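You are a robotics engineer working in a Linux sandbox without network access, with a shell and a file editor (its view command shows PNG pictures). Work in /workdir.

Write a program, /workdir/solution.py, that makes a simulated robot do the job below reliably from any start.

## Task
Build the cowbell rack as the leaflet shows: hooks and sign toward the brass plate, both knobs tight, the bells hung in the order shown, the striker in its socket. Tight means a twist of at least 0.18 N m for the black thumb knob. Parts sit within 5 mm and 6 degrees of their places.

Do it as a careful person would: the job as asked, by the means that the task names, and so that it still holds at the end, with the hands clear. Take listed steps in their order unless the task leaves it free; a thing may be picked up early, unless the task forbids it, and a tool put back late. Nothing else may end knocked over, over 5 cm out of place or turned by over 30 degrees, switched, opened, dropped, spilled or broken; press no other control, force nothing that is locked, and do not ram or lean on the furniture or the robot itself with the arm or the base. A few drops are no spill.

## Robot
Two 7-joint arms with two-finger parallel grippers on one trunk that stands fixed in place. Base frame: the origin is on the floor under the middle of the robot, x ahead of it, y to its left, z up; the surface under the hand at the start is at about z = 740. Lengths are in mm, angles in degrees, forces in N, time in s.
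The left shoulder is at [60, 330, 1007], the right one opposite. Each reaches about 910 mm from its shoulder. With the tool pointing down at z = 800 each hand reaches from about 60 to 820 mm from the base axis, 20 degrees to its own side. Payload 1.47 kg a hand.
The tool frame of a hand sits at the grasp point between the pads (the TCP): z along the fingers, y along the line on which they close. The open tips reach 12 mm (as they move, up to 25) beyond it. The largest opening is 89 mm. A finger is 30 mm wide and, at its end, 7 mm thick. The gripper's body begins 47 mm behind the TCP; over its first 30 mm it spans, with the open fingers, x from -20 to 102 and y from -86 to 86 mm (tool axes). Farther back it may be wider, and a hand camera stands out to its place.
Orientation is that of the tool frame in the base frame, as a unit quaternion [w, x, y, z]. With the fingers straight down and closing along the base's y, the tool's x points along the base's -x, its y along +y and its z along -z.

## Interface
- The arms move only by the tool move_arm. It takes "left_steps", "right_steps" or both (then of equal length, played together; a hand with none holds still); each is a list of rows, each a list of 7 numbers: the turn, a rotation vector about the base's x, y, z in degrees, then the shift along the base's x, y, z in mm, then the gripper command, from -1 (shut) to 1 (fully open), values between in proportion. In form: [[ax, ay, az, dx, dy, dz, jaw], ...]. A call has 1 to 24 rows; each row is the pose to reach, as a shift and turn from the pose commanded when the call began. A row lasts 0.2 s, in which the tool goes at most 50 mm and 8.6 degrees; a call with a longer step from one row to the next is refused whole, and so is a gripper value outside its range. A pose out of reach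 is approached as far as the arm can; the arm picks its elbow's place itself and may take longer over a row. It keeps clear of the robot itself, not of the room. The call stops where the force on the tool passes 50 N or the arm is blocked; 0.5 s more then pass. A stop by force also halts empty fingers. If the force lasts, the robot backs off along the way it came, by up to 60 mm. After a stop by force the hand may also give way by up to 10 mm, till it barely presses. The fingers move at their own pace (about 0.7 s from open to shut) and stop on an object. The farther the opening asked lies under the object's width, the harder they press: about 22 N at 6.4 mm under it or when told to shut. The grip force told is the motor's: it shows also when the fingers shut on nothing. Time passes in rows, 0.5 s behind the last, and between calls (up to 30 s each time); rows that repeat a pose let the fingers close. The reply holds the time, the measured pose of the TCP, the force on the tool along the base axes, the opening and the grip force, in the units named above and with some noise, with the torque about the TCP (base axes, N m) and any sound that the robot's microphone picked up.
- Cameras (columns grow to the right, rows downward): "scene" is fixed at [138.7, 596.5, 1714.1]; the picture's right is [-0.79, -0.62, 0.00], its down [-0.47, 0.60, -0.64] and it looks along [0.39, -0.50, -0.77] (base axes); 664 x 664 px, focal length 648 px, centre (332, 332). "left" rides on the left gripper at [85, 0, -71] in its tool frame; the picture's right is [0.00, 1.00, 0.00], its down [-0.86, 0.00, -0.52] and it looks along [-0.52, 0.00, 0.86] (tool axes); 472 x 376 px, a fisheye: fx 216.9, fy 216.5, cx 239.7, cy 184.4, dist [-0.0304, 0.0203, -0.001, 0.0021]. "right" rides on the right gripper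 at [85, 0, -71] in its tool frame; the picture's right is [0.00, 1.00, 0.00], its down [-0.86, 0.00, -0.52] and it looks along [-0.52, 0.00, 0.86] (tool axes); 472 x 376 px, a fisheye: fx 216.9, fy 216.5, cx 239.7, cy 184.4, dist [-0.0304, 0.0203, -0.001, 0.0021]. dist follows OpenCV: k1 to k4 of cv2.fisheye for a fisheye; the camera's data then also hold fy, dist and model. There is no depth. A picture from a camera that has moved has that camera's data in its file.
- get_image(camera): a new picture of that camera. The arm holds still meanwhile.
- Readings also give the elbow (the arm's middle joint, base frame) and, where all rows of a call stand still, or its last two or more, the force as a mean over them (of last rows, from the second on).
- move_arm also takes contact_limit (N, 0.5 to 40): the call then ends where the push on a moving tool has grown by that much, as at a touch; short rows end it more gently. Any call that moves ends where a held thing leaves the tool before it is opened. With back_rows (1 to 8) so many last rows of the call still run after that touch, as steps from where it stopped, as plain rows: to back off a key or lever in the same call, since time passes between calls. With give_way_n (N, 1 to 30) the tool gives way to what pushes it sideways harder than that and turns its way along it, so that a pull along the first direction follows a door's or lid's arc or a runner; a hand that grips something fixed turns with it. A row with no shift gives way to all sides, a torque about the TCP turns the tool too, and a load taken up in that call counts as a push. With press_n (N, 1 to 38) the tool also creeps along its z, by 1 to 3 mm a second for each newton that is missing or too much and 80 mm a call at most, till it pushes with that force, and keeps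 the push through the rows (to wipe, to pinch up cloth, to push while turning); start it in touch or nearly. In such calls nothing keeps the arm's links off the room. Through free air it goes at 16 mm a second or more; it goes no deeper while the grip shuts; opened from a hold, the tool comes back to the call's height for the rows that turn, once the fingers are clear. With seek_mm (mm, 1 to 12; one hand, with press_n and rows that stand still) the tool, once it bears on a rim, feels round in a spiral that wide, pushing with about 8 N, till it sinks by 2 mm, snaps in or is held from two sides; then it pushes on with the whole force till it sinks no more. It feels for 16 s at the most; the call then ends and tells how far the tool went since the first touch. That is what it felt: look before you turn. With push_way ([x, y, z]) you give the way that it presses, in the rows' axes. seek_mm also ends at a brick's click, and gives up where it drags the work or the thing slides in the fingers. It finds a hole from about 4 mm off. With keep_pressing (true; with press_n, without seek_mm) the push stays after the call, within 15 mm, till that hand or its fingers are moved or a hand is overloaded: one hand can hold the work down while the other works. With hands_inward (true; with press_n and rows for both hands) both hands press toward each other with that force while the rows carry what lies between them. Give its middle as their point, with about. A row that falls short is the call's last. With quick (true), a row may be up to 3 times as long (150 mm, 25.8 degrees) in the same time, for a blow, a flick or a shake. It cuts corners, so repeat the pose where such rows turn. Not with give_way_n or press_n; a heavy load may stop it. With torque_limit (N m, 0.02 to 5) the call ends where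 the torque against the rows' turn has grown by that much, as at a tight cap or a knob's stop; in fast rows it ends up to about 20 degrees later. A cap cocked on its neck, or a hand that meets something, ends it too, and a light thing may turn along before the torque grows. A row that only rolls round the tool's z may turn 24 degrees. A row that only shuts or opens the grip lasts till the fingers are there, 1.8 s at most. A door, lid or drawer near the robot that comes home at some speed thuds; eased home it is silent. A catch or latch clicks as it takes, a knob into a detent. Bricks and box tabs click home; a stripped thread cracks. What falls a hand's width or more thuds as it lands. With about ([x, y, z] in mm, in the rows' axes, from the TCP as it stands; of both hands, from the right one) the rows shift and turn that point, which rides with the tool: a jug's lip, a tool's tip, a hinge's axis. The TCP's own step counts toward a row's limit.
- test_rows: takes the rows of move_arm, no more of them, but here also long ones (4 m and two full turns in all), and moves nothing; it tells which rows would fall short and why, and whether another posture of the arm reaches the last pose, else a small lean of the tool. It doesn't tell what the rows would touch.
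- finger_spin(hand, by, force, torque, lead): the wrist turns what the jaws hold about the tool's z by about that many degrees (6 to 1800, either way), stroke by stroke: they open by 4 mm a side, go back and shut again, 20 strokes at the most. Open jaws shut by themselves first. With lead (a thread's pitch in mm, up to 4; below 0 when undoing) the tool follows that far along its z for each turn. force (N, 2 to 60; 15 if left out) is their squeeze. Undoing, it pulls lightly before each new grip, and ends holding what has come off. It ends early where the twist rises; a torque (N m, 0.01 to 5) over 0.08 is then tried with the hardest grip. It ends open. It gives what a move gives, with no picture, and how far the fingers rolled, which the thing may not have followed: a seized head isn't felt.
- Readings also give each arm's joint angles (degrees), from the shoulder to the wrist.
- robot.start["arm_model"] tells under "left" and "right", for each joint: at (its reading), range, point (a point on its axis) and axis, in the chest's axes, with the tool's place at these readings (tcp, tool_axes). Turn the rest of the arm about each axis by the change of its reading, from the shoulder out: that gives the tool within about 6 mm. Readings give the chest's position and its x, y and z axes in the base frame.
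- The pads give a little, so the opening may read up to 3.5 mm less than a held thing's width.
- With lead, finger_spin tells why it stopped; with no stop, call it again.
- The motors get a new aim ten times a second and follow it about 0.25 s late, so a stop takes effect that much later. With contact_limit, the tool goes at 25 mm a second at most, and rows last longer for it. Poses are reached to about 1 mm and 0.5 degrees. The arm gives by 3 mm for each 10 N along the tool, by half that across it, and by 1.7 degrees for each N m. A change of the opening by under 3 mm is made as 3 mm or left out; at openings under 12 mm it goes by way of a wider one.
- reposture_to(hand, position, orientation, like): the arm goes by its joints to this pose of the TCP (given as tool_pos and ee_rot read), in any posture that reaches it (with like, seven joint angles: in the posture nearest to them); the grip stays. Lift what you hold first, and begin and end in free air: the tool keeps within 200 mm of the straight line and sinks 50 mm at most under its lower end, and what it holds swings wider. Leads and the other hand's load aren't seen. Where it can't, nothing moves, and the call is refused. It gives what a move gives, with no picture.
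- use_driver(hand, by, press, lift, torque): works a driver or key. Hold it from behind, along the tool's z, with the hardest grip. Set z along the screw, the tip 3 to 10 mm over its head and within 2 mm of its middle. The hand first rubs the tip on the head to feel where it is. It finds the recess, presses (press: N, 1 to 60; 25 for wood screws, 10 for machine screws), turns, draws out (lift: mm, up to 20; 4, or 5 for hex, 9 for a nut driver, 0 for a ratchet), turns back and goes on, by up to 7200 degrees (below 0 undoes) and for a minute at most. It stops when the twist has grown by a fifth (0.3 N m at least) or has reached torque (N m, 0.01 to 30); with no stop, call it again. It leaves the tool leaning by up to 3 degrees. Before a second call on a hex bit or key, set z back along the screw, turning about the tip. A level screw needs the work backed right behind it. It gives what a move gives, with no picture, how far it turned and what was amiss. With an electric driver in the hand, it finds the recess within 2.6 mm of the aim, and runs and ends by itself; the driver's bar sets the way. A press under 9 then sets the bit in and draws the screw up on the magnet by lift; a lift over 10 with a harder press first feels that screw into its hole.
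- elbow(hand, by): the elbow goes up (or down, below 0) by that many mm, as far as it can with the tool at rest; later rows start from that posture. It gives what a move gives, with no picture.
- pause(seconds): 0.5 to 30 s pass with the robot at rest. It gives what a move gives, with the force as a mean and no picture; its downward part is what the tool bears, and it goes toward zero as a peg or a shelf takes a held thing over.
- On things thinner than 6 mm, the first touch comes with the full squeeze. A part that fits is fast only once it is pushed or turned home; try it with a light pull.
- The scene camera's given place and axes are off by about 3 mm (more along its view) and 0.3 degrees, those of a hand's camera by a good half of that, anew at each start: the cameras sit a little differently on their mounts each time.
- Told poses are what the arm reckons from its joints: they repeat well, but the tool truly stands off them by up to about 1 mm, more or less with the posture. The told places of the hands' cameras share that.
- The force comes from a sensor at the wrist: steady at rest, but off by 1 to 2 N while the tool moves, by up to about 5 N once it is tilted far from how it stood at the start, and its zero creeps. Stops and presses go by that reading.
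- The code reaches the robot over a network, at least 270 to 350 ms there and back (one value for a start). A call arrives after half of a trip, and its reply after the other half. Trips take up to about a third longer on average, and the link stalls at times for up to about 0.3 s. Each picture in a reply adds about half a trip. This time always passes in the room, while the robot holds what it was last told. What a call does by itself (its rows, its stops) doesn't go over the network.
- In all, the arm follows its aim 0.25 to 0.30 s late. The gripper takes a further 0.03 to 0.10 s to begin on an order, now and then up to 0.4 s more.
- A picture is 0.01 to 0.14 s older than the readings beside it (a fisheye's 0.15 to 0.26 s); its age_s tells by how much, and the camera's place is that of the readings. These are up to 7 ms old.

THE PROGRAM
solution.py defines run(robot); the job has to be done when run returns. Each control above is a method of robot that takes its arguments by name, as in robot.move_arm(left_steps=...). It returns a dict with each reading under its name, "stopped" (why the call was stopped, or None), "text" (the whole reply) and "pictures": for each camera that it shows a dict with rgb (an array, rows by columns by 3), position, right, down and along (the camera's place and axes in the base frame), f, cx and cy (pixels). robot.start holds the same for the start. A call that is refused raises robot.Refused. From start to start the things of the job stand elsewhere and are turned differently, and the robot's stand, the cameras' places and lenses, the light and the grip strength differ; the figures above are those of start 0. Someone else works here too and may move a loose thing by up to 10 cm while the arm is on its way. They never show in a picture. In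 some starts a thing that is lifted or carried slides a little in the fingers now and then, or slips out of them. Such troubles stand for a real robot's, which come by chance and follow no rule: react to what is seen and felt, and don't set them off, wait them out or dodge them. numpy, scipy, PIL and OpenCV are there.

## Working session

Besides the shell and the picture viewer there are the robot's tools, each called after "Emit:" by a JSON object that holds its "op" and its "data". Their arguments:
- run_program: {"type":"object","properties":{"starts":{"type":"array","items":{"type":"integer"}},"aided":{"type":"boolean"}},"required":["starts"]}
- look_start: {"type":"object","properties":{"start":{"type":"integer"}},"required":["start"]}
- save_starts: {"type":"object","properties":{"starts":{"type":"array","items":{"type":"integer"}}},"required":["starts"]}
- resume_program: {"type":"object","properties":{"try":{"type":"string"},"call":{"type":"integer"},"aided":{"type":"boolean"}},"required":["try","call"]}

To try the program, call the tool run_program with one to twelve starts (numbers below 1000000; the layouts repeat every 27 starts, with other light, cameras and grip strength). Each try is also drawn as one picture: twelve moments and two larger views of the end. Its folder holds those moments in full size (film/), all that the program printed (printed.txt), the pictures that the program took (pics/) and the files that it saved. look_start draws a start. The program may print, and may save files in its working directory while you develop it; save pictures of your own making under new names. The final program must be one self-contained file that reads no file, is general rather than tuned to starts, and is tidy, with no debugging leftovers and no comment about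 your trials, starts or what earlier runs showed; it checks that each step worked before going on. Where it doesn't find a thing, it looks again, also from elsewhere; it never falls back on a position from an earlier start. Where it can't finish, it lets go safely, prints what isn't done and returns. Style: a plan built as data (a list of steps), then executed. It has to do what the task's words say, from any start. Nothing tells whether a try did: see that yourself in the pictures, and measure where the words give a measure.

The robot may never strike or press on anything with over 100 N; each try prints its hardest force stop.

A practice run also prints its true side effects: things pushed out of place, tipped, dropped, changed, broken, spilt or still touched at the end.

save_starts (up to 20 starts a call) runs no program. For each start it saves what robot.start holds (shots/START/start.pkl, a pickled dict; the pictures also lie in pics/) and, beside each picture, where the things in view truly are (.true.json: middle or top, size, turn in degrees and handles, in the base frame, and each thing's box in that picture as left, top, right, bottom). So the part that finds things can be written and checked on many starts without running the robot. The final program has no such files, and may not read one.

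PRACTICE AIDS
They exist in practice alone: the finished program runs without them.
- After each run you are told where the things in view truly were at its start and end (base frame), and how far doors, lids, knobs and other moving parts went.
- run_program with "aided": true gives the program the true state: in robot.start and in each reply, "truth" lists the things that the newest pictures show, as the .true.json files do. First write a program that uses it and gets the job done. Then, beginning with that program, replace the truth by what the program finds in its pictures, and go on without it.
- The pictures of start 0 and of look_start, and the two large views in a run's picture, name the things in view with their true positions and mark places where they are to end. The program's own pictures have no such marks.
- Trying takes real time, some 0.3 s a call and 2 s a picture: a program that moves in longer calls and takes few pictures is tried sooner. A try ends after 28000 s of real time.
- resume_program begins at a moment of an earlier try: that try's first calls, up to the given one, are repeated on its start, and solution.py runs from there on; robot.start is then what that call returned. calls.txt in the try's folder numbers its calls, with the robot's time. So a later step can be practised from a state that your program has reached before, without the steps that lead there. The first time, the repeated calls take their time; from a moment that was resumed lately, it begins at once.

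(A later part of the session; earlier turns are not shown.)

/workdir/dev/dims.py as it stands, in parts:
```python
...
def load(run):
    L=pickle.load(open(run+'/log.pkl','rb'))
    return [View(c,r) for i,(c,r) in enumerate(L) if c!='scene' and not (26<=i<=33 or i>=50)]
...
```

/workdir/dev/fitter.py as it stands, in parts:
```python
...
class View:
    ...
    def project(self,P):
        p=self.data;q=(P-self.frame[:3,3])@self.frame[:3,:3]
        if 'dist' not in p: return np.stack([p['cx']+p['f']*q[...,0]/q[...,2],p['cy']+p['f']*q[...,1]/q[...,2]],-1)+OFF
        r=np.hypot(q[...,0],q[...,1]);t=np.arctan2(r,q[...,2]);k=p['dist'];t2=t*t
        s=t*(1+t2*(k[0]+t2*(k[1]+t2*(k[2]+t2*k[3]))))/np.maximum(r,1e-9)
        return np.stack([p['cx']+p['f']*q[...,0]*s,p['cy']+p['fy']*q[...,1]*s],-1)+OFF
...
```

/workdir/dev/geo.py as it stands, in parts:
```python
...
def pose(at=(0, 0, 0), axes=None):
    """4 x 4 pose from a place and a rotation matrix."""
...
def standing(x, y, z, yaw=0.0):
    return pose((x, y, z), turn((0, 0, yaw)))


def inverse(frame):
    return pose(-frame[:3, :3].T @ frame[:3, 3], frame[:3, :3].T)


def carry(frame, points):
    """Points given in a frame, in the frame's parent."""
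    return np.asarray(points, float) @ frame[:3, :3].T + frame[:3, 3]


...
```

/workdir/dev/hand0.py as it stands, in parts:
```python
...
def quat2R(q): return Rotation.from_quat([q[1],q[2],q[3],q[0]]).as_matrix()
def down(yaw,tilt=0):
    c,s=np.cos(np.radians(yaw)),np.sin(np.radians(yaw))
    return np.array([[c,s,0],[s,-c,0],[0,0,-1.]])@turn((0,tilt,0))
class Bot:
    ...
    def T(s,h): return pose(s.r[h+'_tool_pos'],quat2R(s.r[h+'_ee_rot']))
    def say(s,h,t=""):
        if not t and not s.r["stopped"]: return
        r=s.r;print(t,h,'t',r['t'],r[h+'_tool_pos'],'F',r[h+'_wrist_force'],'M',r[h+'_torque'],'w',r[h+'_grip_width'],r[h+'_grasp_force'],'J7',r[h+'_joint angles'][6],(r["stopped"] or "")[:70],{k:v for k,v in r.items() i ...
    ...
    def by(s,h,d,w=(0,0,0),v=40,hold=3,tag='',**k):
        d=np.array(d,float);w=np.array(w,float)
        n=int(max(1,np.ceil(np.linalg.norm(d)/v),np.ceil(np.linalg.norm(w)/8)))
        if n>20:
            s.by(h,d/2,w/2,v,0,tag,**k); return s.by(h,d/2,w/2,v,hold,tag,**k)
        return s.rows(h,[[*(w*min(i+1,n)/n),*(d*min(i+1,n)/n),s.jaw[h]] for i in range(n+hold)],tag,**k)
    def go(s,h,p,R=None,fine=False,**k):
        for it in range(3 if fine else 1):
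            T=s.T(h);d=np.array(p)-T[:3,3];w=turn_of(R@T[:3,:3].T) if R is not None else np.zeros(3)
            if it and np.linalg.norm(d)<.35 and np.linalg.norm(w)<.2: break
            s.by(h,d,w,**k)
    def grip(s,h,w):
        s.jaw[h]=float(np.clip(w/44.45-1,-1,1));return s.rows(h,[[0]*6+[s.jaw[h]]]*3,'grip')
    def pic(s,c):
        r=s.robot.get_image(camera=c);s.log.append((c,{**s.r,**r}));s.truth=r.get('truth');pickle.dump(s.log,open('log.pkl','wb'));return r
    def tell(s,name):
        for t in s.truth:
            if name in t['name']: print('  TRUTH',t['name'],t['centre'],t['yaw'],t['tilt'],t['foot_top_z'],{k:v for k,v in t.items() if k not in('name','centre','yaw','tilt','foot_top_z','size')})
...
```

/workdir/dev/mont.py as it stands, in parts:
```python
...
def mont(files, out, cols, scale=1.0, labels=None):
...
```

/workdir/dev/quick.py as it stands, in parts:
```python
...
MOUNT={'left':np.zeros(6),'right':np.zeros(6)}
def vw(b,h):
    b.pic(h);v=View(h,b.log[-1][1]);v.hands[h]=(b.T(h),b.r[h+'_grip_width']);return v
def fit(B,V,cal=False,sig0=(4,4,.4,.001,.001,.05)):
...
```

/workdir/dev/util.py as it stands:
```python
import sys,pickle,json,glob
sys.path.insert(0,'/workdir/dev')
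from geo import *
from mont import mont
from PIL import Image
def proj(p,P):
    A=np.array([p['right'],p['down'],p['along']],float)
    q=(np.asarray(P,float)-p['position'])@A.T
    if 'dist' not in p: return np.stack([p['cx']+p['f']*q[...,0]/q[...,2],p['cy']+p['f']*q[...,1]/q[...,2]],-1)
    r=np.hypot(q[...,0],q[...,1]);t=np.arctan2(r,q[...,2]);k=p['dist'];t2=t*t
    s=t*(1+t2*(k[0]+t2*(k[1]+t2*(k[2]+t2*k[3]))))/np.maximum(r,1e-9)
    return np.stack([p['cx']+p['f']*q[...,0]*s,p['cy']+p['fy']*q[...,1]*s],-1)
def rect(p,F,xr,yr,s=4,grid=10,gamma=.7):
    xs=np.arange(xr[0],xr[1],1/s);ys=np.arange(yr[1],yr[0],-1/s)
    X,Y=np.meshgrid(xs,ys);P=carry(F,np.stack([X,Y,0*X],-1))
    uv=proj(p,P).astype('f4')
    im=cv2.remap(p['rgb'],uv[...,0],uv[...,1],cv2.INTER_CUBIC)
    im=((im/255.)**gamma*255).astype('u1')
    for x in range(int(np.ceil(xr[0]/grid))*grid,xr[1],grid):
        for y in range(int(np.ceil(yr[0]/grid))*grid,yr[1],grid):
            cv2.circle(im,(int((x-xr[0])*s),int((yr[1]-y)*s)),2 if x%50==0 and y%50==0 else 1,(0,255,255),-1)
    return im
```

```bash
cd /workdir; cat dev/models0.py dev/quick.py dev/hand0.py; cat solution.py; cat runs/010_start14/calls.txt
```

```text
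from shapes import *
UP=(0,0,1)
def base(p,**k):
    S=[box(p['hx'],p['hy'],0,p['t'])]+[box(p['so'],p['so'],p['t'],p['h'],(s*p['sx'],p['sy'])) for s in(-1,1)]+[rod((p['rx'],p['ry'],p['t']),(p['rx'],p['ry'],p['rh']),p['ro'])]
    M=[(ring(p['si'],p['si'],p['h'],at=(s*p['sx'],p['sy'])),UP) for s in(-1,1)]+[(circle((p['rx'],p['ry'],p['rh']),p['ri']),UP),(ring(p['bx'],p['bw'],p['t']+p['bt'],at=(0,p['by'])),UP)]
    return Shape(S,M,**k)
base.p=dict(hx=195,hy=62,t=16,so=15,si=12,h=50,sx=168,sy=22,rx=174,ry=-42,rh=50,ro=10,ri=6.5,bx=45,bw=8,by=-52,bt=.6)
def beam(p,**k):
    S=[box(p['hx'],p['hy'],0,p['t']),box(p['ox'],p['oy'],p['t'],p['h'])]
    for x in(-3,-1,1,3):
        x=x*p['px']
        S+=[rod((x,-p['hy'],p['z0']),(x,-p['cy'],p['z0']),p['cr'],sides=10),rod((x,-p['cy'],p['z0']),(x,-p['y1'],p['z1']),p['r'],sides=10),rod((x,-p['y1'],p['z1']),(x,-p['y2'],p['z2']),p['r'],sides=10)]
    M=[(ring(p['ix'],p['iy'],p['h']),UP)]+[(circle((s*p['sx'],0,p['t']),p['hr'],sides=10),UP) for s in(-1,1)]
    return Shape(S,M,**k)
beam.p=dict(hx=190,hy=14,t=16,ox=77,oy=12,h=27,ix=72,iy=7,sx=168,hr=3.7,px=36,z0=8,cy=24,cr=4.5,r=3,y1=51,z1=8,y2=54,z2=16)
def bell(p,**k):
    S=[(ring(p['a0'],p['b0'],0,p['c0']),ring(p['a1'],p['b1'],p['h'],p['c1']))]
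    for s in(-1,1):
        S+=[(ring(p['t'],p['w'],p['h'],at=(s*p['lx0'],0)),ring(p['t'],p['w'],p['lh'],at=(s*p['lx'],0)))]
        S+=[tuple(np.array([(x,y,z+dz) for y,dz in[(-p['w'],0),(p['w'],0),(p['w'],-2.2),(-p['w'],-2.2)]]) for x,z in[(s*(p['lx']+p['t']),p['lh']+1),(0,p['top'])])]
    return Shape(S,step=2,**k)
def bellp(a,b,top): return dict(a0=a/2,b0=b/2,c0=4,a1=a*.35,b1=b*.33,c1=3,h=top-29,t=1,w=5,lx0=13,lx=13,lh=top-8,top=top)
def post(p,**k):
    return Shape([box(p['a'],p['a'],0,p['h']),rod((0,0,p['h']),(0,0,p['top']),p['r'],sides=10)],**k)
post.p=dict(a=11,h=150,top=177,r=3)
def knob(p,**k):
    return Shape([rod((0,0,0),(0,0,p['h']),p['r'],p['r1'],sides=20),rod((0,0,p['h']),(0,0,p['top']),p['r1'],p['r2'],sides=20)],**k)
knob.p=dict(r=14,r1=14,r2=3,h=19,top=22)
def sign(p,**k):
    return Shape([box(p['a'],p['b'],0,p['h'])],[(np.array([(x,-p['b'],z) for x,z in[(-p['lx'],p['l0']),(p['lx'],p['l0']),(p['lx'],p['l1']),(-p['lx'],p['l1'])]]),(0,-1,0))],**k)
sign.p=dict(a=70,b=6,h=50,lx=66,l0=13,l1=47)
def striker(p,**k):
    return Shape([rod((0,0,0),(0,0,p['h0']),p['r'],sides=12),rod((0,0,p['h0']),(0,0,p['h1']),p['R0'],p['R']),rod((0,0,p['h1']),(0,0,p['h2']),p['R']),rod((0,0,p['h2']),(0,0,p['top']),p['R'],p['R1'])],**k)
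striker.p=dict(r=5.5,h0=84,h1=89,h2=101,top=106,R=12,R0=8,R1=7)
def holder(p,**k):
    return Shape([box(p['a'],p['b'],0,p['t'])]+[box(p['so'],p['so'],p['t'],p['h'],(s*p['sx'],0)) for s in(-1,1)]+[rod((0,0,p['t']),(0,0,p['h']),p['ro'])],**k)
holder.p=dict(a=90,b=30,t=12,so=16,h=40,sx=60,ro=10)
from hand0 import *
from fitter import *
from dims import grip_block
import models0 as m
P=dict(base=dict(m.base.p,t=19.2,so=15.3,si=13.1,sy=22.3,rx=173.1,ry=-43.8,rh=48,ro=11,ri=8.2,bt=1.2),beam=dict(m.beam.p,t=18,ox=76.1,ix=71.2,iy=7.5,px=37,z0=9,z1=9,cy=23.2,cr=5,r=2.5,y1=54.5,y2=54.5,z2=16),post=m.post.p,knob=dict(m.knob.p,h=16,r2=7.8),sign=m.sign.p,striker=dict(m.striker.p,r=6,R=11.5))
SH={k:getattr(m,k)(v) for k,v in P.items()}
for k,(a,b,a1,b1,top) in dict(red=(31,21.2,22.6,14,83),yellow=(27.7,19,20.2,12.5,76.6),green=(24.3,16.5,17.6,10.8,70.8),white=(21.5,14.7,16,9.8,65.7)).items():
    SH[k]=m.bell(dict(a0=a,b0=b,c0=5.1,a1=a1,b1=b1,c1=4.1,h=top-27.5,t=1.1,w=5,lx0=12.2,lx=12.2,lh=top-8.8,top=top))
tw=lambda x:pose(x[:3],turn(np.degrees(x[3:])))
MOUNT={'left':np.zeros(6),'right':np.zeros(6)}
def vw(b,h):
    b.pic(h);v=View(h,b.log[-1][1]);v.hands[h]=(b.T(h),b.r[h+'_grip_width']);return v
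def fit(B,V,cal=False,sig0=(4,4,.4,.001,.001,.05)):
    nb=len(B);N=6*nb+12+3*len(V);sig=np.r_[np.tile(sig0,nb),np.tile([2,2,2,.004,.004,.004],2)*(1 if cal else 1e-4),np.full(3*len(V),.25)]
    X=np.zeros(N);F0=[F for k,F in B];im={'left':6*nb,'right':6*nb+6}
    for reach,s0,s1 in [(6,3,2),(4,1.5,1),(3,1,.7),(2,.6,.5)]:
        Fs=[F@tw(X[6*i:6*i+6]) for i,F in enumerate(F0)];blocks=[]
        for vi,v in enumerate(V):
            j=im[v.name];l=6*nb+12+3*vi;v.frame=v.told@tw(MOUNT[v.name]+X[j:j+6])@pose(X[l:l+3])
            T,w=v.hands[v.name];gb=(grip_block(w),T,1.)
            for bi,(k,_) in enumerate(B):
                F=Fs[bi];idx,Pw,uv,n,g,wt,outl=edge_rows(v,SH[k],F,[gb]+[(SH[B[j][0]],Fs[j],-.1) for j in range(nb) if j!=bi])
                if len(idx)<10: continue
                off,s=find_edges(v,uv,n,reach);g1=g@F[:3,:3];gc=-g@v.frame[:3,:3]
                blocks.append((np.r_[6*bi+np.arange(6),j+np.arange(6),l+np.arange(3)],np.c_[g1,np.cross(SH[k].points[idx],g1),gc,np.cross(carry(inverse(v.frame),Pw),gc),gc],off,s,wt))
        d=np.zeros(N)
        for sg in np.linspace(s0,s1,5):
            H=np.diag(1/sig**2);b=-X/sig**2
            for cols,J,off,s,wt in blocks:
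                r=off-(J@d[cols])[:,None];w=s*np.exp(-.5*(r/sg)**2);w=w/(w.sum(1,keepdims=True)+.25)*wt[:,None]
                H[np.ix_(cols,cols)]+=(J.T*w.sum(1))@J/(4*sg**2);b[cols]+=J.T@(w*off).sum(1)/(4*sg**2)
            d=np.linalg.solve(H,b)
        X+=d
    if cal:
        for h in MOUNT: MOUNT[h]=MOUNT[h]+X[im[h]:im[h]+6]
        print('mount',{h:np.round(v*[1,1,1,57,57,57],2).tolist() for h,v in MOUNT.items()})
    out=[F@tw(X[6*i:6*i+6]) for i,F in enumerate(F0)]
    for (k,_),F in zip(B,out): print('fit',k,np.round(F[:3,3],2),np.round(turn_of(F),2))
    return out
def look(b,h,target,yaw,dist,tilt=0):
    R=down(yaw,tilt);b.go(h,np.array(target)-dist*(R@np.array([-.52,0,.86]))-R@np.array([85,0,-71.]),R);return vw(b,h)
from geo import *
import pickle
def quat2R(q): return Rotation.from_quat([q[1],q[2],q[3],q[0]]).as_matrix()
def down(yaw,tilt=0):
    c,s=np.cos(np.radians(yaw)),np.sin(np.radians(yaw))
    return np.array([[c,s,0],[s,-c,0],[0,0,-1.]])@turn((0,tilt,0))
class Bot:
    def __init__(s,robot):
        s.robot=robot;s.r=robot.start;s.jaw={'left':1,'right':1};s.log=[];s.truth=robot.start.get('truth')
        for h in s.jaw:
            if s.r[h+'_grasp_force']>5: s.jaw[h]=-1
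            else: s.jaw[h]=min(1,s.r[h+'_grip_width']/44.4-1)
    def T(s,h): return pose(s.r[h+'_tool_pos'],quat2R(s.r[h+'_ee_rot']))
    def say(s,h,t=""):
        if not t and not s.r["stopped"]: return
        r=s.r;print(t,h,'t',r['t'],r[h+'_tool_pos'],'F',r[h+'_wrist_force'],'M',r[h+'_torque'],'w',r[h+'_grip_width'],r[h+'_grasp_force'],'J7',r[h+'_joint angles'][6],(r["stopped"] or "")[:70],{k:v for k,v in r.items() if not k.startswith(("left","right","chest","stopped")) and k not in('t','text','stopped','pictures','truth')} or '')
    def rows(s,h,rows,tag='',**k):
        s.r=s.robot.move_arm(**{h+'_steps':[[float(x) for x in r] for r in rows]},**k);s.say(h,tag);return s.r
    def by(s,h,d,w=(0,0,0),v=40,hold=3,tag='',**k):
        d=np.array(d,float);w=np.array(w,float)
        n=int(max(1,np.ceil(np.linalg.norm(d)/v),np.ceil(np.linalg.norm(w)/8)))
        if n>20:
            s.by(h,d/2,w/2,v,0,tag,**k); return s.by(h,d/2,w/2,v,hold,tag,**k)
        return s.rows(h,[[*(w*min(i+1,n)/n),*(d*min(i+1,n)/n),s.jaw[h]] for i in range(n+hold)],tag,**k)
    def go(s,h,p,R=None,fine=False,**k):
        for it in range(3 if fine else 1):
            T=s.T(h);d=np.array(p)-T[:3,3];w=turn_of(R@T[:3,:3].T) if R is not None else np.zeros(3)
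            if it and np.linalg.norm(d)<.35 and np.linalg.norm(w)<.2: break
            s.by(h,d,w,**k)
    def grip(s,h,w):
        s.jaw[h]=float(np.clip(w/44.45-1,-1,1));return s.rows(h,[[0]*6+[s.jaw[h]]]*3,'grip')
    def pic(s,c):
        r=s.robot.get_image(camera=c);s.log.append((c,{**s.r,**r}));s.truth=r.get('truth');pickle.dump(s.log,open('log.pkl','wb'));return r
    def tell(s,name):
        for t in s.truth:
            if name in t['name']: print('  TRUTH',t['name'],t['centre'],t['yaw'],t['tilt'],t['foot_top_z'],{k:v for k,v in t.items() if k not in('name','centre','yaw','tilt','foot_top_z','size')})
    def home(s,h,p,R):
        q=Rotation.from_matrix(R).as_quat();sy=330 if h=='left' else -330
        az=np.degrees(np.arctan2(p[1]-sy,p[0]-60));yaw=np.degrees(np.arctan2(R[0,1],-R[1,1]))
        sg=-1 if h=='left' else 1
        s.r=s.robot.reposture_to(hand=h,position=[float(x) for x in p],orientation=[q[3],*q[:3]],like=[sg*az,10,0,95,0,75,-sg*wrap(yaw-az)]);s.say(h,'home');print(s.r[h+'_joint angles'])
import sys; sys.path.insert(0,'/workdir/dev')
from quick import *
def run(robot):
    b=Bot(robot);h='left'
    B,M=pickle.load(open('/workdir/v/st14.pkl','rb'));MOUNT.update(M)
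    b.go('right',[450,-200,1000],down(0))
    b.go(h,[520,130,1050],down(90));b.go(h,[500,50,1080],down(90,-50))
    for w in(89,45,22):
        b.grip('right',w);vw(b,h)
    b.go('right',[450,-200,1000],down(90))
    for w in(22,45,89):
        b.grip('right',w);vw(b,h)
    b.go(h,[450,300,1080],down(0))
    h='right'
    Bm=standing(461,-58,740,-86)@pose((0,21.5,0))
    V=[look(b,h,Bm[:3,3],y,230) for y in(0,-86)]
    Bm,=fit([('beam',Bm)],V)
    b.go(h,[500,-160,1030],down(-86))
    V=[look(b,h,carry(B,[168,22,170]),-86,150),look(b,'left',carry(B,[-168,22,170]),0,150),look(b,h,carry(B,[168,22,170]),0,150),look(b,'left',carry(B,[-168,22,170]),80,150)]
    b.go('left',[450,330,1080],down(0))
    PP=fit([('post',B@pose((x,22.3,20))) for x in(-168,168)],V,sig0=(1,1,.4,.02,.02,.05))
    tips=[carry(F,[0,0,177]) for F in PP];print(tips,np.linalg.norm(tips[0]-tips[1]))
    b.go(h,[480,-100,1000],down(-86));b.grip(h,50)
    R=down(yaw_of(Bm));p=carry(Bm,[0,0,26])
    b.go(h,p+[0,0,60],R);b.go(h,p,R,fine=True);b.grip(h,0)
    G=inverse(b.T(h))@Bm;G[1,3]=0
    b.by(h,[0,0,50],v=15,tag='lift');v=vw(b,h);F,=fit([('beam',b.T(h)@G)],[v],sig0=(3,.3,3,.005,.03,.005));b.tell('beam')
    d=tips[1]-tips[0];c=(tips[0]+tips[1])/2
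    goal=standing(*c[:2],917+20+4,np.degrees(np.arctan2(d[1],d[0])));print(goal[:3,3],yaw_of(goal))
    T=goal@inverse(G)
    b.go(h,[480,-30,995],T[:3,:3]);b.go(h,T[:3,3]+[0,0,15],T[:3,:3]);b.go(h,T[:3,3],T[:3,:3],fine=True);v=vw(b,h);b.tell('beam');fit([('beam',b.T(h)@G)],[v],sig0=(3,.3,3,.005,.03,.005))
    b.by(h,[0,0,-36],v=3,hold=0,contact_limit=5,tag='insert');vw(b,h);b.tell('beam');print('foot',carry(inverse(B),carry(b.T(h),G[:3,3])))
    b.pic('scene')
1 3.5 s reposture_to
2 7.8 s reposture_to
3 10.4 s move_arm
4 10.8 s get_image
5 14.2 s move_arm
6 14.5 s get_image
7 17.9 s move_arm
8 18.3 s get_image
9 21.7 s move_arm
10 23.9 s move_arm
11 24.3 s get_image
12 28.3 s move_arm
13 28.6 s get_image
14 31.6 s move_arm
15 34.9 s move_arm
16 35.2 s get_image
17 38.6 s move_arm
18 38.9 s get_image
19 42.3 s move_arm
20 42.7 s get_image
21 46.1 s move_arm
22 48.1 s move_arm
23 51.1 s move_arm
24 53.0 s move_arm
25 54.6 s move_arm
26 56.3 s move_arm
27 57.9 s move_arm
28 60.0 s move_arm
29 60.3 s get_image
30 62.7 s move_arm
31 64.3 s move_arm
32 66.0 s move_arm
33 67.6 s move_arm
34 68.0 s get_image
35 72.0 s move_arm
36 72.3 s get_image
37 89.9 s move_arm
38 90.2 s get_image
39 92.9 s move_arm
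40 94.9 s move_arm
41 95.3 s get_image
42 96.9 s move_arm
43 98.9 s move_arm
44 100.8 s move_arm
45 102.4 s move_arm
46 104.0 s move_arm
47 105.9 s move_arm
48 107.9 s move_arm
49 108.3 s get_image
50 111.5 s move_arm
51 113.9 s move_arm
52 115.6 s move_arm
53 117.2 s move_arm
54 118.9 s move_arm
55 119.2 s get_image
56 121.7 s move_arm
57 122.0 s get_image
58 141.2 s move_arm
59 141.5 s get_image
60 143.8 s move_arm
61 145.8 s move_arm
62 148.5 s move_arm
63 152.3 s move_arm
64 155.2 s move_arm
65 156.6 s move_arm
66 156.9 s get_image
67 159.0 s move_arm
68 159.3 s get_image
69 161.1 s move_arm
70 161.5 s get_image
71 165.3 s move_arm
72 166.7 s move_arm
73 167.1 s get_image
74 168.9 s move_arm
75 169.2 s get_image
76 171.2 s move_arm
77 171.6 s get_image
78 175.8 s move_arm
79 179.6 s move_arm
80 179.9 s get_image
81 183.8 s move_arm
82 184.1 s get_image
83 186.8 s move_arm
84 189.0 s move_arm
85 189.3 s get_image
86 192.2 s move_arm
87 192.5 s get_image
88 196.3 s move_arm
89 196.7 s get_image
90 200.5 s move_arm
91 200.8 s get_image
92 204.6 s move_arm
93 208.3 s move_arm
94 210.2 s move_arm
95 212.6 s move_arm
96 214.4 s move_arm
97 216.3 s move_arm
98 218.5 s move_arm
99 218.8 s get_image
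100 221.5 s move_arm
101 223.7 s move_arm
102 225.4 s move_arm
103 227.0 s move_arm
104 228.7 s move_arm
105 229.0 s get_image
106 232.7 s move_arm
107 233.0 s get_image
108 233.5 s get_image
```

```bash
cd /workdir; cat dev/dims.py dev/mont.py; ls runs/010_start14 runs/010_start14/pics; cat shots/14/pics/000_scene.true.json | head -150
```

```text
from util import *
from fitter import *
import fitter, models0 as m
def grip_block(w):
    S=[]
    tip=25-13*(w/89)**2
    for s in(-1,1):
        S.append(box(15,4.5,tip-42,tip,(0,s*(w/2+4))))
        S.append((ring(15,12,tip-30,at=(0,s*(w/2+12))),ring(18,22,-60,at=(0,s*(w/4+28)))))
    return Shape(S)
def load(run):
    L=pickle.load(open(run+'/log.pkl','rb'))
    return [View(c,r) for i,(c,r) in enumerate(L) if c!='scene' and not (26<=i<=33 or i>=50)]
P={'base':dict(m.base.p),'beam':dict(m.beam.p),'post':dict(m.post.p),'knob':dict(m.knob.p),'sign':dict(m.sign.p),'striker':dict(m.striker.p),'holder':dict(m.holder.p),
 'red':m.bellp(63,43,83),'yellow':m.bellp(56,38,77),'green':m.bellp(49,34,71),'white':m.bellp(44,30,66)}
FN={k:getattr(m,k,m.bell) for k in P}
def bodies(s):
    T={}
    for c in ['scene','left','right']:
        for t in json.load(open(f'/workdir/shots/{s}/pics/000_{c}.true.json'))['things']: T[(t['name'],tuple(t['centre']))]=t
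    out=[]
    for t in T.values():
        k=[k for k in P if k in t['name'].split()]
        if not k: continue
        F=standing(*t['centre'][:2],t['foot_top_z'][0],t['yaw'])
        if k[0]=='beam': F=F@pose((0,21.5,0))
        out.append([k[0],F])
        if k[0]=='striker' : out.append(['holder',standing(*t['centre'][:2],740,t['yaw']+90)]) if not any('holder' in u['name'] for u in T.values()) else None
    return out
if __name__=='__main__':
    sets=[(load('/workdir/runs/003_start0'),bodies(0)),(load('/workdir/runs/004_start8'),bodies(8))]
    names=[(k,a) for k in P for a in P[k]]
    N=len(names); ip={n:i for i,n in enumerate(names)}
    P0={k:dict(v) for k,v in P.items()}
    ib={};im={};iv={}
    for si,(V,B) in enumerate(sets):
        for bi in range(len(B)): ib[si,bi]=N;N+=6
        for h in('left','right'): im[si,h]=N;N+=6
        for vi in range(len(V)): iv[si,vi]=N;N+=6
    sig=np.ones(N)*3.
    for (si,bi),i in ib.items(): sig[i:i+6]=[3,3,.05,.0002,.0002,.05 if sets[si][1][bi][0] not in('knob','striker') else 1e-4]
    for i in im.values(): sig[i:i+6]=[2,2,2,.004,.004,.004]
    for i in iv.values(): sig[i:i+6]=[.3,.3,.3,.0007,.0007,.0007]
    for k,v in {('beam','r'):2.5,('beam','cr'):5,('beam','z0'):9,('beam','z1'):9,('beam','y1'):54.5,('beam','y2'):54.5,('beam','t'):18,('beam','h'):27,('base','h'):50,('post','top'):177,('sign','h'):50,('red','top'):83,('striker','top'):106,('holder','h'):40,('knob','top'):22,('holder','t'):12}.items():
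        P[k[0]][k[1]]=P0[k[0]][k[1]]=v; sig[ip[k]]=1e-3
    P0['beam']['z2']=P['beam']['z2']=19;P0['knob']['h']=P['knob']['h']=16; P0['sign'].update(lx=66,l0=12,l1=46);P['sign'].update(P0['sign'])
    for i in ib.values(): sig[i+2]=.5
    X=np.zeros(N); B0=[[b[1].copy() for b in B] for V,B in sets]
    tw=lambda x:pose(x[:3],turn(np.degrees(x[3:])))
    for reach,s0,s1 in [(5,2,1.5),(4,1.5,1),(3,1,.7),(3,.8,.6),(2,.6,.5),(2,.5,.5)]:
        SH={k:FN[k](P[k]) for k in P}
        dS={}
        for k,a in names:
            q=dict(P[k]);q[a]+=.01;dS[k,a]=(FN[k](q,counts=SH[k].counts).points-SH[k].points)*100
        blocks=[]
        for si,(V,B) in enumerate(sets):
            for vi,v in enumerate(V):
                T,w=v.hands[v.name]; gb=(grip_block(w),T,2.)
                for bi,(k,F) in enumerate(B):
                    if np.linalg.norm(F[:3,3]-v.frame[:3,3])>380: continue
                    bl=[gb]+[(SH[k2],F2,-.1) for j,(k2,F2) in enumerate(B) if j!=bi]
                    idx,Pw,uv,n,g,wt,outl=edge_rows(v,SH[k],F,bl)
                    if len(idx)<10: continue
                    off,s=find_edges(v,uv,n,reach)
                    gb_=g@F[:3,:3]; gc=-g@v.frame[:3,:3]; q=carry(inverse(v.frame),Pw)
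                    Jc=np.c_[gc,np.cross(q,gc)]
                    J=np.c_[np.stack([np.sum(gb_*dS[k,a][idx],1) for a in P[k]],1),gb_,np.cross(SH[k].points[idx],gb_),Jc,Jc]
                    cols=np.r_[[ip[k,a] for a in P[k]],ib[si,bi]+np.arange(6),im[si,v.name]+np.arange(6),iv[si,vi]+np.arange(6)]
                    blocks.append((cols,J,off,s,wt))
        d=np.zeros(N)
        for sg in np.linspace(s0,s1,6):
            H=np.diag(1/sig**2);b=-X/sig**2; e2=0;ew=0
            for cols,J,off,s,wt in blocks:
                r=off-(J@d[cols])[:,None]
                w=s*np.exp(-.5*(r/sg)**2); w=w/(w.sum(1,keepdims=True)+.25)*wt[:,None]
                e2+=(w*r*r).sum();ew+=w.sum()
                H[np.ix_(cols,cols)]+=(J.T*w.sum(1))@J/(4*sg**2); b[cols]+=J.T@(w*off).sum(1)/(4*sg**2)
            d=np.linalg.solve(H,b)
        X+=d; print(reach,np.sqrt(e2/ew),ew)
        for (k,a),i in ip.items(): P[k][a]=P0[k][a]+X[i]
        for (si,bi),i in ib.items(): sets[si][1][bi][1]=B0[si][bi]@tw(X[i:i+6])
        for (si,vi),i in iv.items():
            v=sets[si][0][vi]; j=im[si,v.name]; v.frame=v.told@tw(X[j:j+6])@tw(X[i:i+6])
    sd=np.sqrt(np.diag(np.linalg.inv(H)))
    for k in P: print(k,' '.join(f'{a}={P[k][a]:.1f}'+('?' if sd[ip[k,a]]>.4 else '') for a in P[k]))
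    for k,i in im.items(): print(k,np.round(X[i:i+3],2),np.round(np.degrees(X[i+3:i+6]),2))
    print('view sd',np.round(np.std([X[i:i+6] for i in iv.values()],0)*[1,1,1,57,57,57],2))
    for (si,bi),i in ib.items(): print(si,sets[si][1][bi][0],np.round(sets[si][1][bi][1][:3,3]-B0[si][bi][:3,3],1),round(np.degrees(X[i+5]),1),end='; ')
    pickle.dump((sets,P),open('/workdir/v/dims.pkl','wb'))
import sys
from PIL import Image, ImageDraw
def mont(files, out, cols, scale=1.0, labels=None):
    ims=[Image.open(f).convert('RGB') if isinstance(f,str) else Image.fromarray(f) for f in files]
    ims=[i.resize((int(i.width*scale),int(i.height*scale)),Image.LANCZOS) for i in ims]
    w=max(i.width for i in ims);h=max(i.height for i in ims)
    rows=(len(ims)+cols-1)//cols
    M=Image.new('RGB',(w*cols,h*rows))
    d=ImageDraw.Draw(M)
    for k,i in enumerate(ims):
        M.paste(i,((k%cols)*w,(k//cols)*h))
        l=labels[k] if labels else (files[k][-30:] if isinstance(files[k],str) else str(k))
        d.text(((k%cols)*w+3,(k//cols)*h+3),l,fill=(255,255,0))
    M.save(out)
if __name__=='__main__':
    mont(sys.argv[4:],sys.argv[1],int(sys.argv[2]),float(sys.argv[3]))
runs/010_start14:
calls.txt
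film
film.png
log.pkl
pics
printed.txt
solution.py

runs/010_start14/pics:
086_left.json
086_left.png
088_left.json
088_left.png
091_left.json
091_left.png
094_left.json
094_left.png
096_left.json
096_left.png
099_left.json
099_left.png
102_right.json
102_right.png
105_right.json
105_right.png
108_right.json
108_right.png
110_left.json
110_left.png
113_right.json
113_right.png
115_left.json
115_left.png
124_right.json
124_right.png
131_right.json
131_right.png
133_right.json
133_right.png
134_scene.json
134_scene.png
{"time_s": 0.0, "things": [{"name": "slate rack base", "centre": [602.0, 8.0, 765.0], "size": [390.0, 125.0, 50.0], "yaw": -92.0, "tilt": 0, "foot_top_z": [740.0, 790.0], "box": [180, 238, 382, 428]}, {"name": "oak post", "centre": [609.0, 292.0, 840.0], "size": [22.0, 22.0, 177.0], "yaw": -87.0, "tilt": 0, "foot_top_z": [752.0, 929.0], "box": [148, 346, 189, 454]}, {"name": "oak post", "centre": [729.0, 299.0, 840.0], "size": [22.0, 22.0, 177.0], "yaw": -87.0, "tilt": 0, "foot_top_z": [752.0, 929.0], "box": [58, 319, 106, 425]}, {"name": "hook beam", "centre": [461.0, -58.0, 753.0], "size": [380.0, 71.0, 27.0], "yaw": -86.0, "tilt": 0, "foot_top_z": [740.0, 767.0], "box": [325, 249, 439, 414]}, {"name": "supper sign", "centre": [594.0, 421.0, 765.0], "size": [140.0, 12.0, 50.0], "yaw": 17.0, "tilt": 0, "foot_top_z": [740.0, 790.0], "box": [55, 506, 187, 558]}, {"name": "red cowbell", "centre": [588.0, -312.0, 782.0], "size": [63.0, 43.0, 83.0], "yaw": -38.0, "tilt": 0, "foot_top_z": [740.0, 823.0], "box": [365, 200, 399, 238]}, {"name": "yellow cowbell", "centre": [438.0, -372.0, 778.0], "size": [56.0, 38.0, 77.0], "yaw": -160.0, "tilt": 0, "foot_top_z": [740.0, 817.0], "box": [457, 191, 489, 237]}, {"name": "green cowbell", "centre": [366.0, -186.0, 776.0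], "size": [49.0, 34.0, 71.0], "yaw": -123.0, "tilt": 0, "foot_top_z": [740.0, 811.0], "box": [464, 261, 498, 309]}, {"name": "white cowbell", "centre": [729.0, -120.0, 773.0], "size": [44.0, 30.0, 66.0], "yaw": 25.0, "tilt": 0, "foot_top_z": [740.0, 806.0], "box": [246, 229, 272, 268]}, {"name": "bell striker", "centre": [669.0, 295.0, 805.0], "size": [24.0, 24.0, 106.0], "yaw": -87.0, "tilt": 0, "foot_top_z": [752.0, 858.0], "box": [113, 374, 139, 430]}, {"name": "black thumb knob", "centre": [730.0, 24.0, 751.0], "size": [28.0, 28.0, 22.0], "yaw": -5.0, "tilt": 0, "foot_top_z": [740.0, 762.0], "box": [202, 298, 221, 318]}, {"name": "black thumb knob", "centre": [378.0, 29.0, 751.0], "size": [28.0, 28.0, 22.0], "yaw": -117.0, "tilt": 0, "foot_top_z": [740.0, 762.0], "box": [416, 368, 438, 390]}, {"name": "wooden parts holder", "centre": [669.0, 295.0, 760.0], "size": [180.0, 60.0, 40.0], "yaw": 3.0, "tilt": 0, "foot_top_z": [740.0, 780.0], "box": [64, 407, 212, 484]}]}
```

View /workdir/start0/pics/000_scene.png

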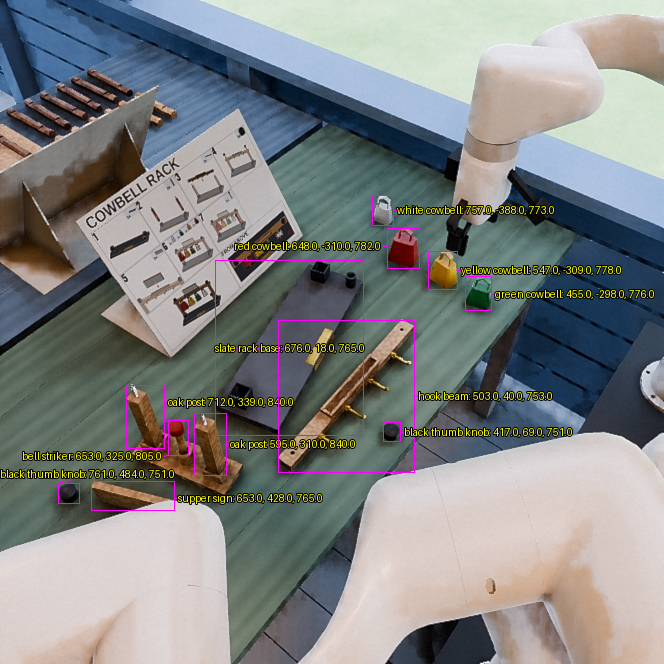

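```bash
cd /workdir; python dev/mont.py v/g.png 3 1.3 runs/010_start14/pics/0{86,88,91,94,96,99}_left.png; cat runs/010_start14/printed.txt | tail -30
```

```text
grip right t 156.6 [450.0, -210.1, 1004.1] F [0.6, -0.1, 0.0] M [0.02, 0.09, 0.0] w 88.7 0.2 J7 -0.8  
grip right t 159.0 [450.0, -210.1, 1004.1] F [0.5, -0.1, -0.1] M [0.03, 0.06, 0.01] w 45.2 0.1 J7 -0.8  
grip right t 161.1 [450.0, -210.1, 1004.1] F [0.6, 0.0, 0.2] M [0.01, 0.09, 0.0] w 22.4 0.0 J7 -0.8  
grip right t 166.7 [449.7, -200.2, 1000.6] F [0.2, -0.1, 0.5] M [0.03, 0.02, 0.0] w 22.4 0.1 J7 -80.1  
grip right t 168.9 [449.7, -200.2, 1000.6] F [0.2, 0.0, 0.4] M [0.01, 0.02, 0.01] w 45.2 0.0 J7 -80.1  
grip right t 171.2 [449.7, -200.2, 1000.6] F [0.4, -0.2, 0.4] M [0.05, 0.05, 0.0] w 88.7 0.1 J7 -80.1  
fit beam [482.44 -56.37 740.03] [-1.000e-02  2.000e-02 -8.609e+01]
fit post [627.56 176.33 759.99] [ -0.     0.23 -91.2 ]
fit post [ 618.97 -159.78  759.99] [-1.00e-02 -0.00e+00 -9.03e+01]
[array([627.99543185, 175.88476683, 936.98711544]), array([ 618.98687589, -159.74430373,  936.98551115])] 335.74994725782426
grip right t 210.2 [480.0, -100.1, 999.7] F [0.4, -0.1, -0.1] M [0.03, 0.07, -0.01] w 50.0 0.0 J7 114.9  
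grip right t 216.3 [482.0, -56.3, 766.4] F [1.0, -0.9, 1.3] M [0.09, 0.02, -0.05] w 27.9 28.4 J7 135.3  
lift right t 218.5 [482.7, -55.7, 815.9] F [0.4, -0.1, -1.6] M [0.04, 0.05, 0.0] w 27.9 27.8 J7 132.3  
fit beam [482.15 -55.76 790.89] [  0.33   0.61 -85.89]
  TRUTH hook beam [460.0, -58.0, 803.0] -86.0 0 [789.0, 817.0] {}
[623.49115387   8.07023155 941.        ] -91.53749595848396
  TRUTH hook beam [601.0, 8.0, 954.0] -92.0 0 [940.0, 968.0] {}
fit beam [622.91   8.26 942.11] [  0.39   0.55 -91.62]
insert right t 232.7 [623.6, 7.9, 937.0] F [0.4, -0.4, 0.2] M [-0.01, 0.03, 0.01] w 27.9 27.8 J7 132.9 stopped in row 12 (right hand): the force on the tool changed by as mu 
  TRUTH hook beam [602.0, 8.0, 924.0] -92.0 0 [910.0, 937.0] {}
foot [  0.46019971  21.61646146 170.43848766]
```

View /workdir/v/g.png

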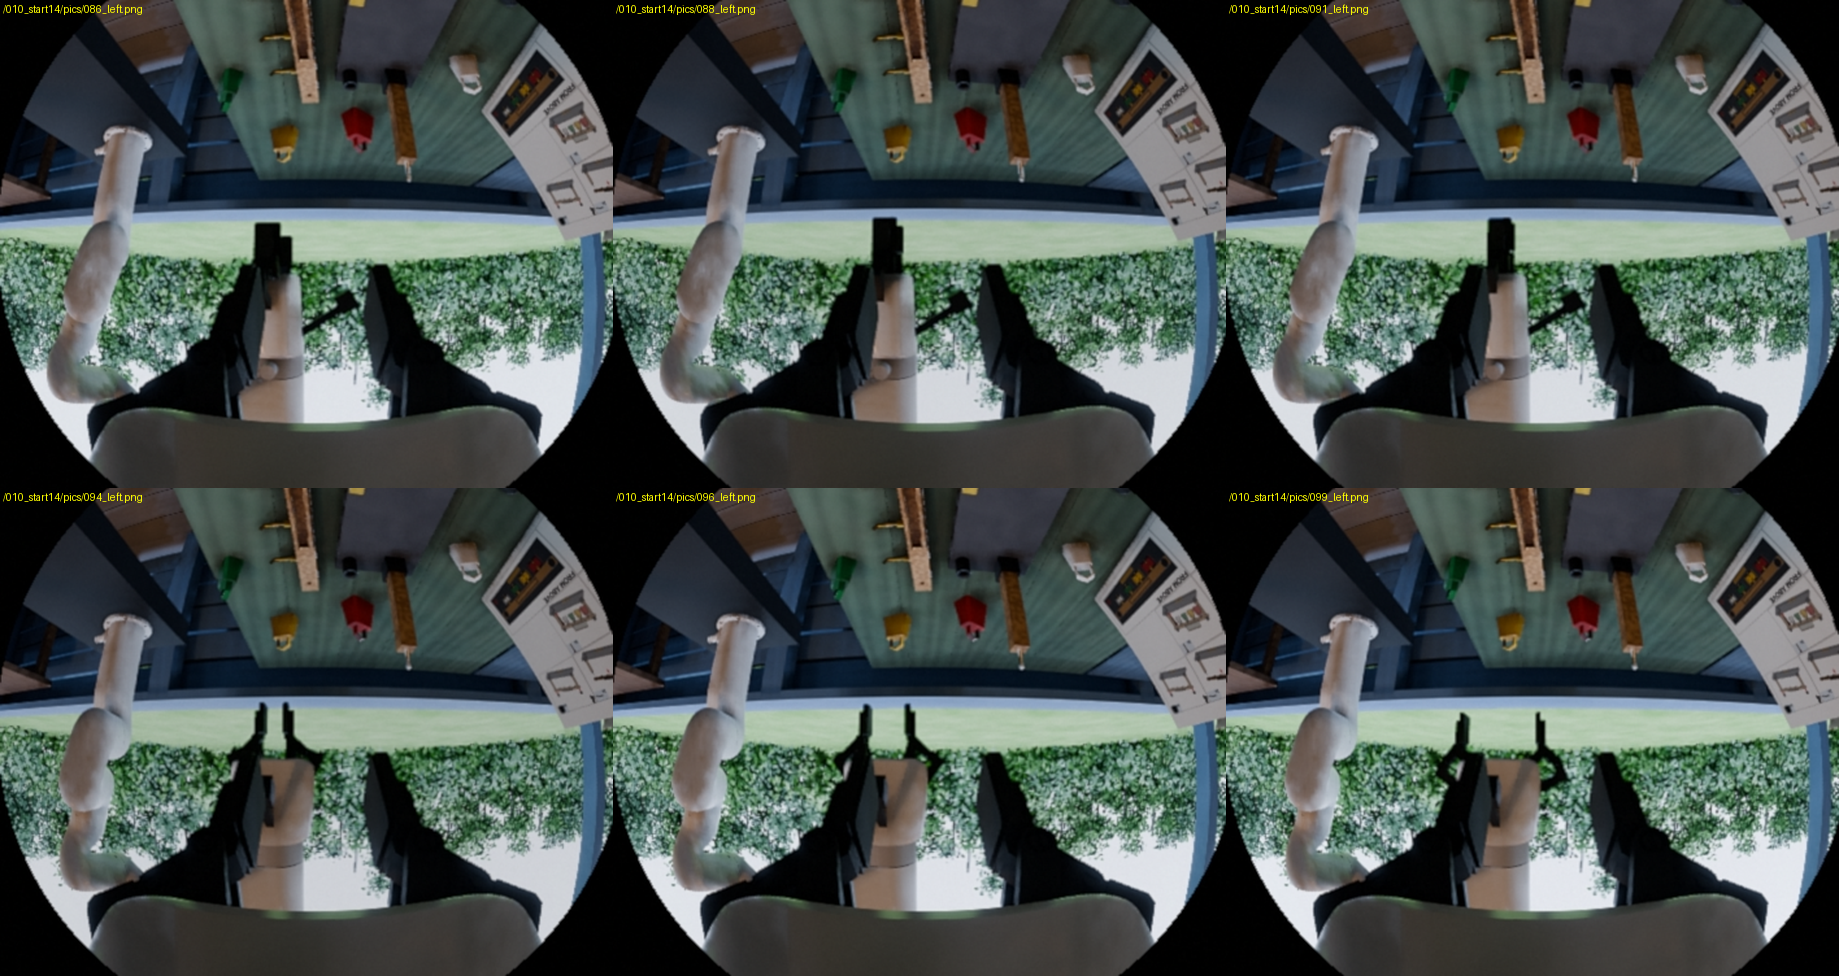

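```bash
cd /workdir/dev; cat > /tmp/g.py <<'E'
import sys; sys.path.insert(0,'/workdir/dev')
from quick import *
from mont import mont
L=pickle.load(open('/workdir/runs/010_start14/log.pkl','rb'))
ims=[]
for i,(c,r) in enumerate(L[:6]):
    v=View(c,r);T=pose(r['right_tool_pos'],quat2R(r['right_ee_rot']))
    a,z=np.meshgrid(np.arange(-130,130,.5),np.arange(-260,50,.5))
    Q=np.stack([a,0*a,z],-1) if i<3 else np.stack([0*a,a,z],-1)
    uv=v.project(carry(T,Q)).astype('f4')
    im=cv2.remap(v.rgb,uv[...,0],uv[...,1],cv2.INTER_CUBIC);im=((im/255.)**.55*255).astype('u1')
    for k in range(-120,130,20): cv2.line(im,((k+130)*2,0),((k+130)*2,700),(255,0,0) if k==0 else (0,200,255),1) if k%40==0 else None; cv2.putText(im,str(k),((k+130)*2-10,615),0,.35,(255,0,0))
    for k in range(-240,50,20): cv2.line(im,(0,(k+260)*2),(700,(k+260)*2),(255,0,0) if k==0 else (0,200,255),1) if k%40==0 else None; cv2.putText(im,str(k),(0,(k+260)*2),0,.35,(255,0,0))
    ims.append(im)
mont(ims,'/workdir/v/g.png',3,1)
E
python /tmp/g.py
```

```text
(no output)
```

View /workdir/v/g.png

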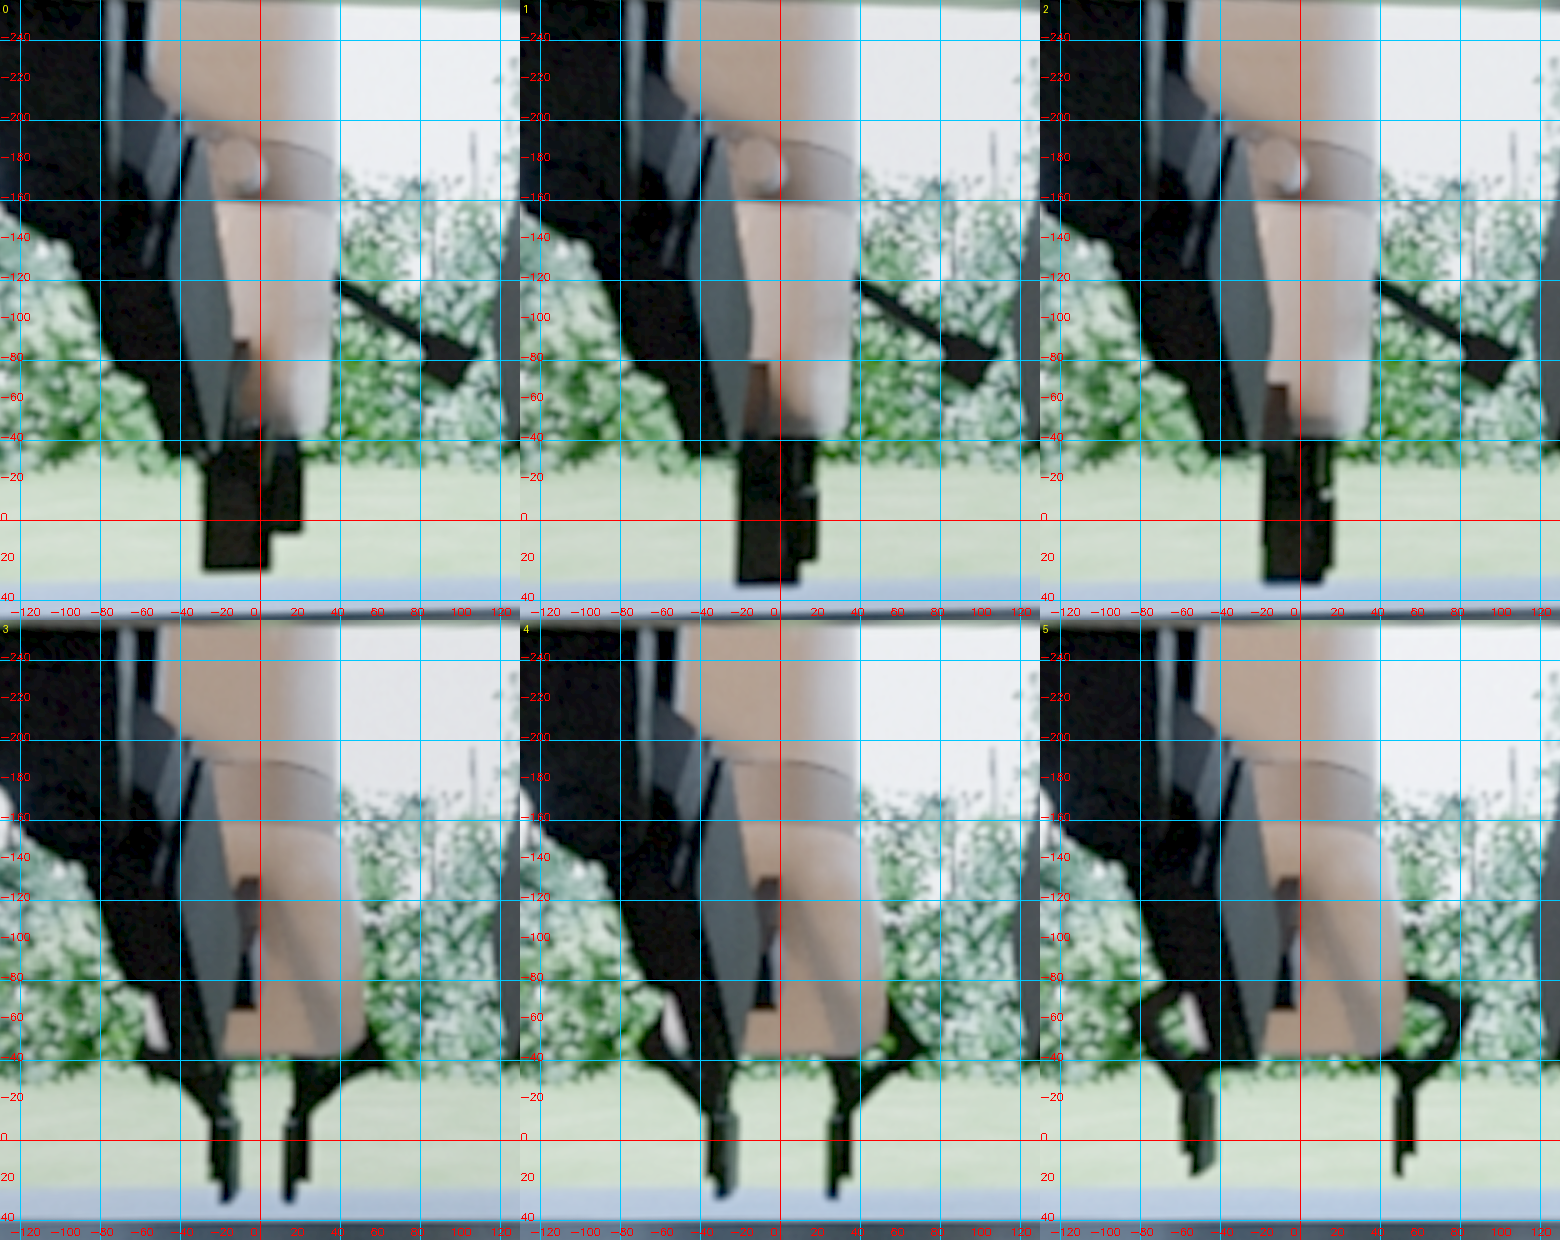

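```bash
cd /workdir
cat > solution.py <<'E'
import sys; sys.path.insert(0,'/workdir/dev')
from quick import *
def run(robot):
    b=Bot(robot) if 'left_tool_pos' in robot.start else None
    B,M=pickle.load(open('/workdir/v/st14.pkl','rb'));MOUNT.update(M)
    h='right'
    b.grip(h,45);b.by(h,[0,0,70])
    K=standing(730,24,740)
    b.go(h,[640,0,1030],down(-10))
    b.go(h,[680,15,1000],down(0))
    V=[vw(b,h)]
    b.go(h,[700,10,1000],down(-30));V.append(vw(b,h))
    K,=fit([('knob',K)],V,sig0=(3,3,.2,.001,.001,.0001))
    R=down(0);p=K[:3,3]+[0,0,26]
    b.go(h,p+[0,0,230],R);b.go(h,p+[0,0,50],R);b.go(h,p,R,fine=True);b.grip(h,0)
    b.by(h,[0,0,230],tag='lift');v=vw(b,h);b.tell('knob')
    G=pose((0,0,26),np.diag([1,-1,-1.]))
    F,=fit([('knob',b.T(h)@G)],[v],sig0=(3,.3,3,.005,.03,.0001));G=inverse(b.T(h))@F;print(G[:3,3])
    tip=np.array([619,-159.7,937]);R=down(10)
    b.go(h,tip+[0,0,70],R);b.go(h,tip+[0,0,4]-R@G[:3,3],R,fine=True);vw(b,h);b.tell('knob')
    b.by(h,[0,0,-14],v=1.5,hold=0,contact_limit=4,tag='touch');vw(b,h);b.tell('knob');print(b.r['text'])
    for i in range(3):
        b.r=robot.finger_spin(hand=h,by=1080,force=20,torque=.25,lead=1.0);print(b.r['text']);b.say(h,'spin');vw(b,h);b.tell('knob')
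    b.pic('scene')
E
```

```text
(no output)
```

Emit:
{"op": "resume_program", "data": {"try": "010_start14", "call": 132, "aided": true}}

```text
refused: call: 1 to 108 in that try
```

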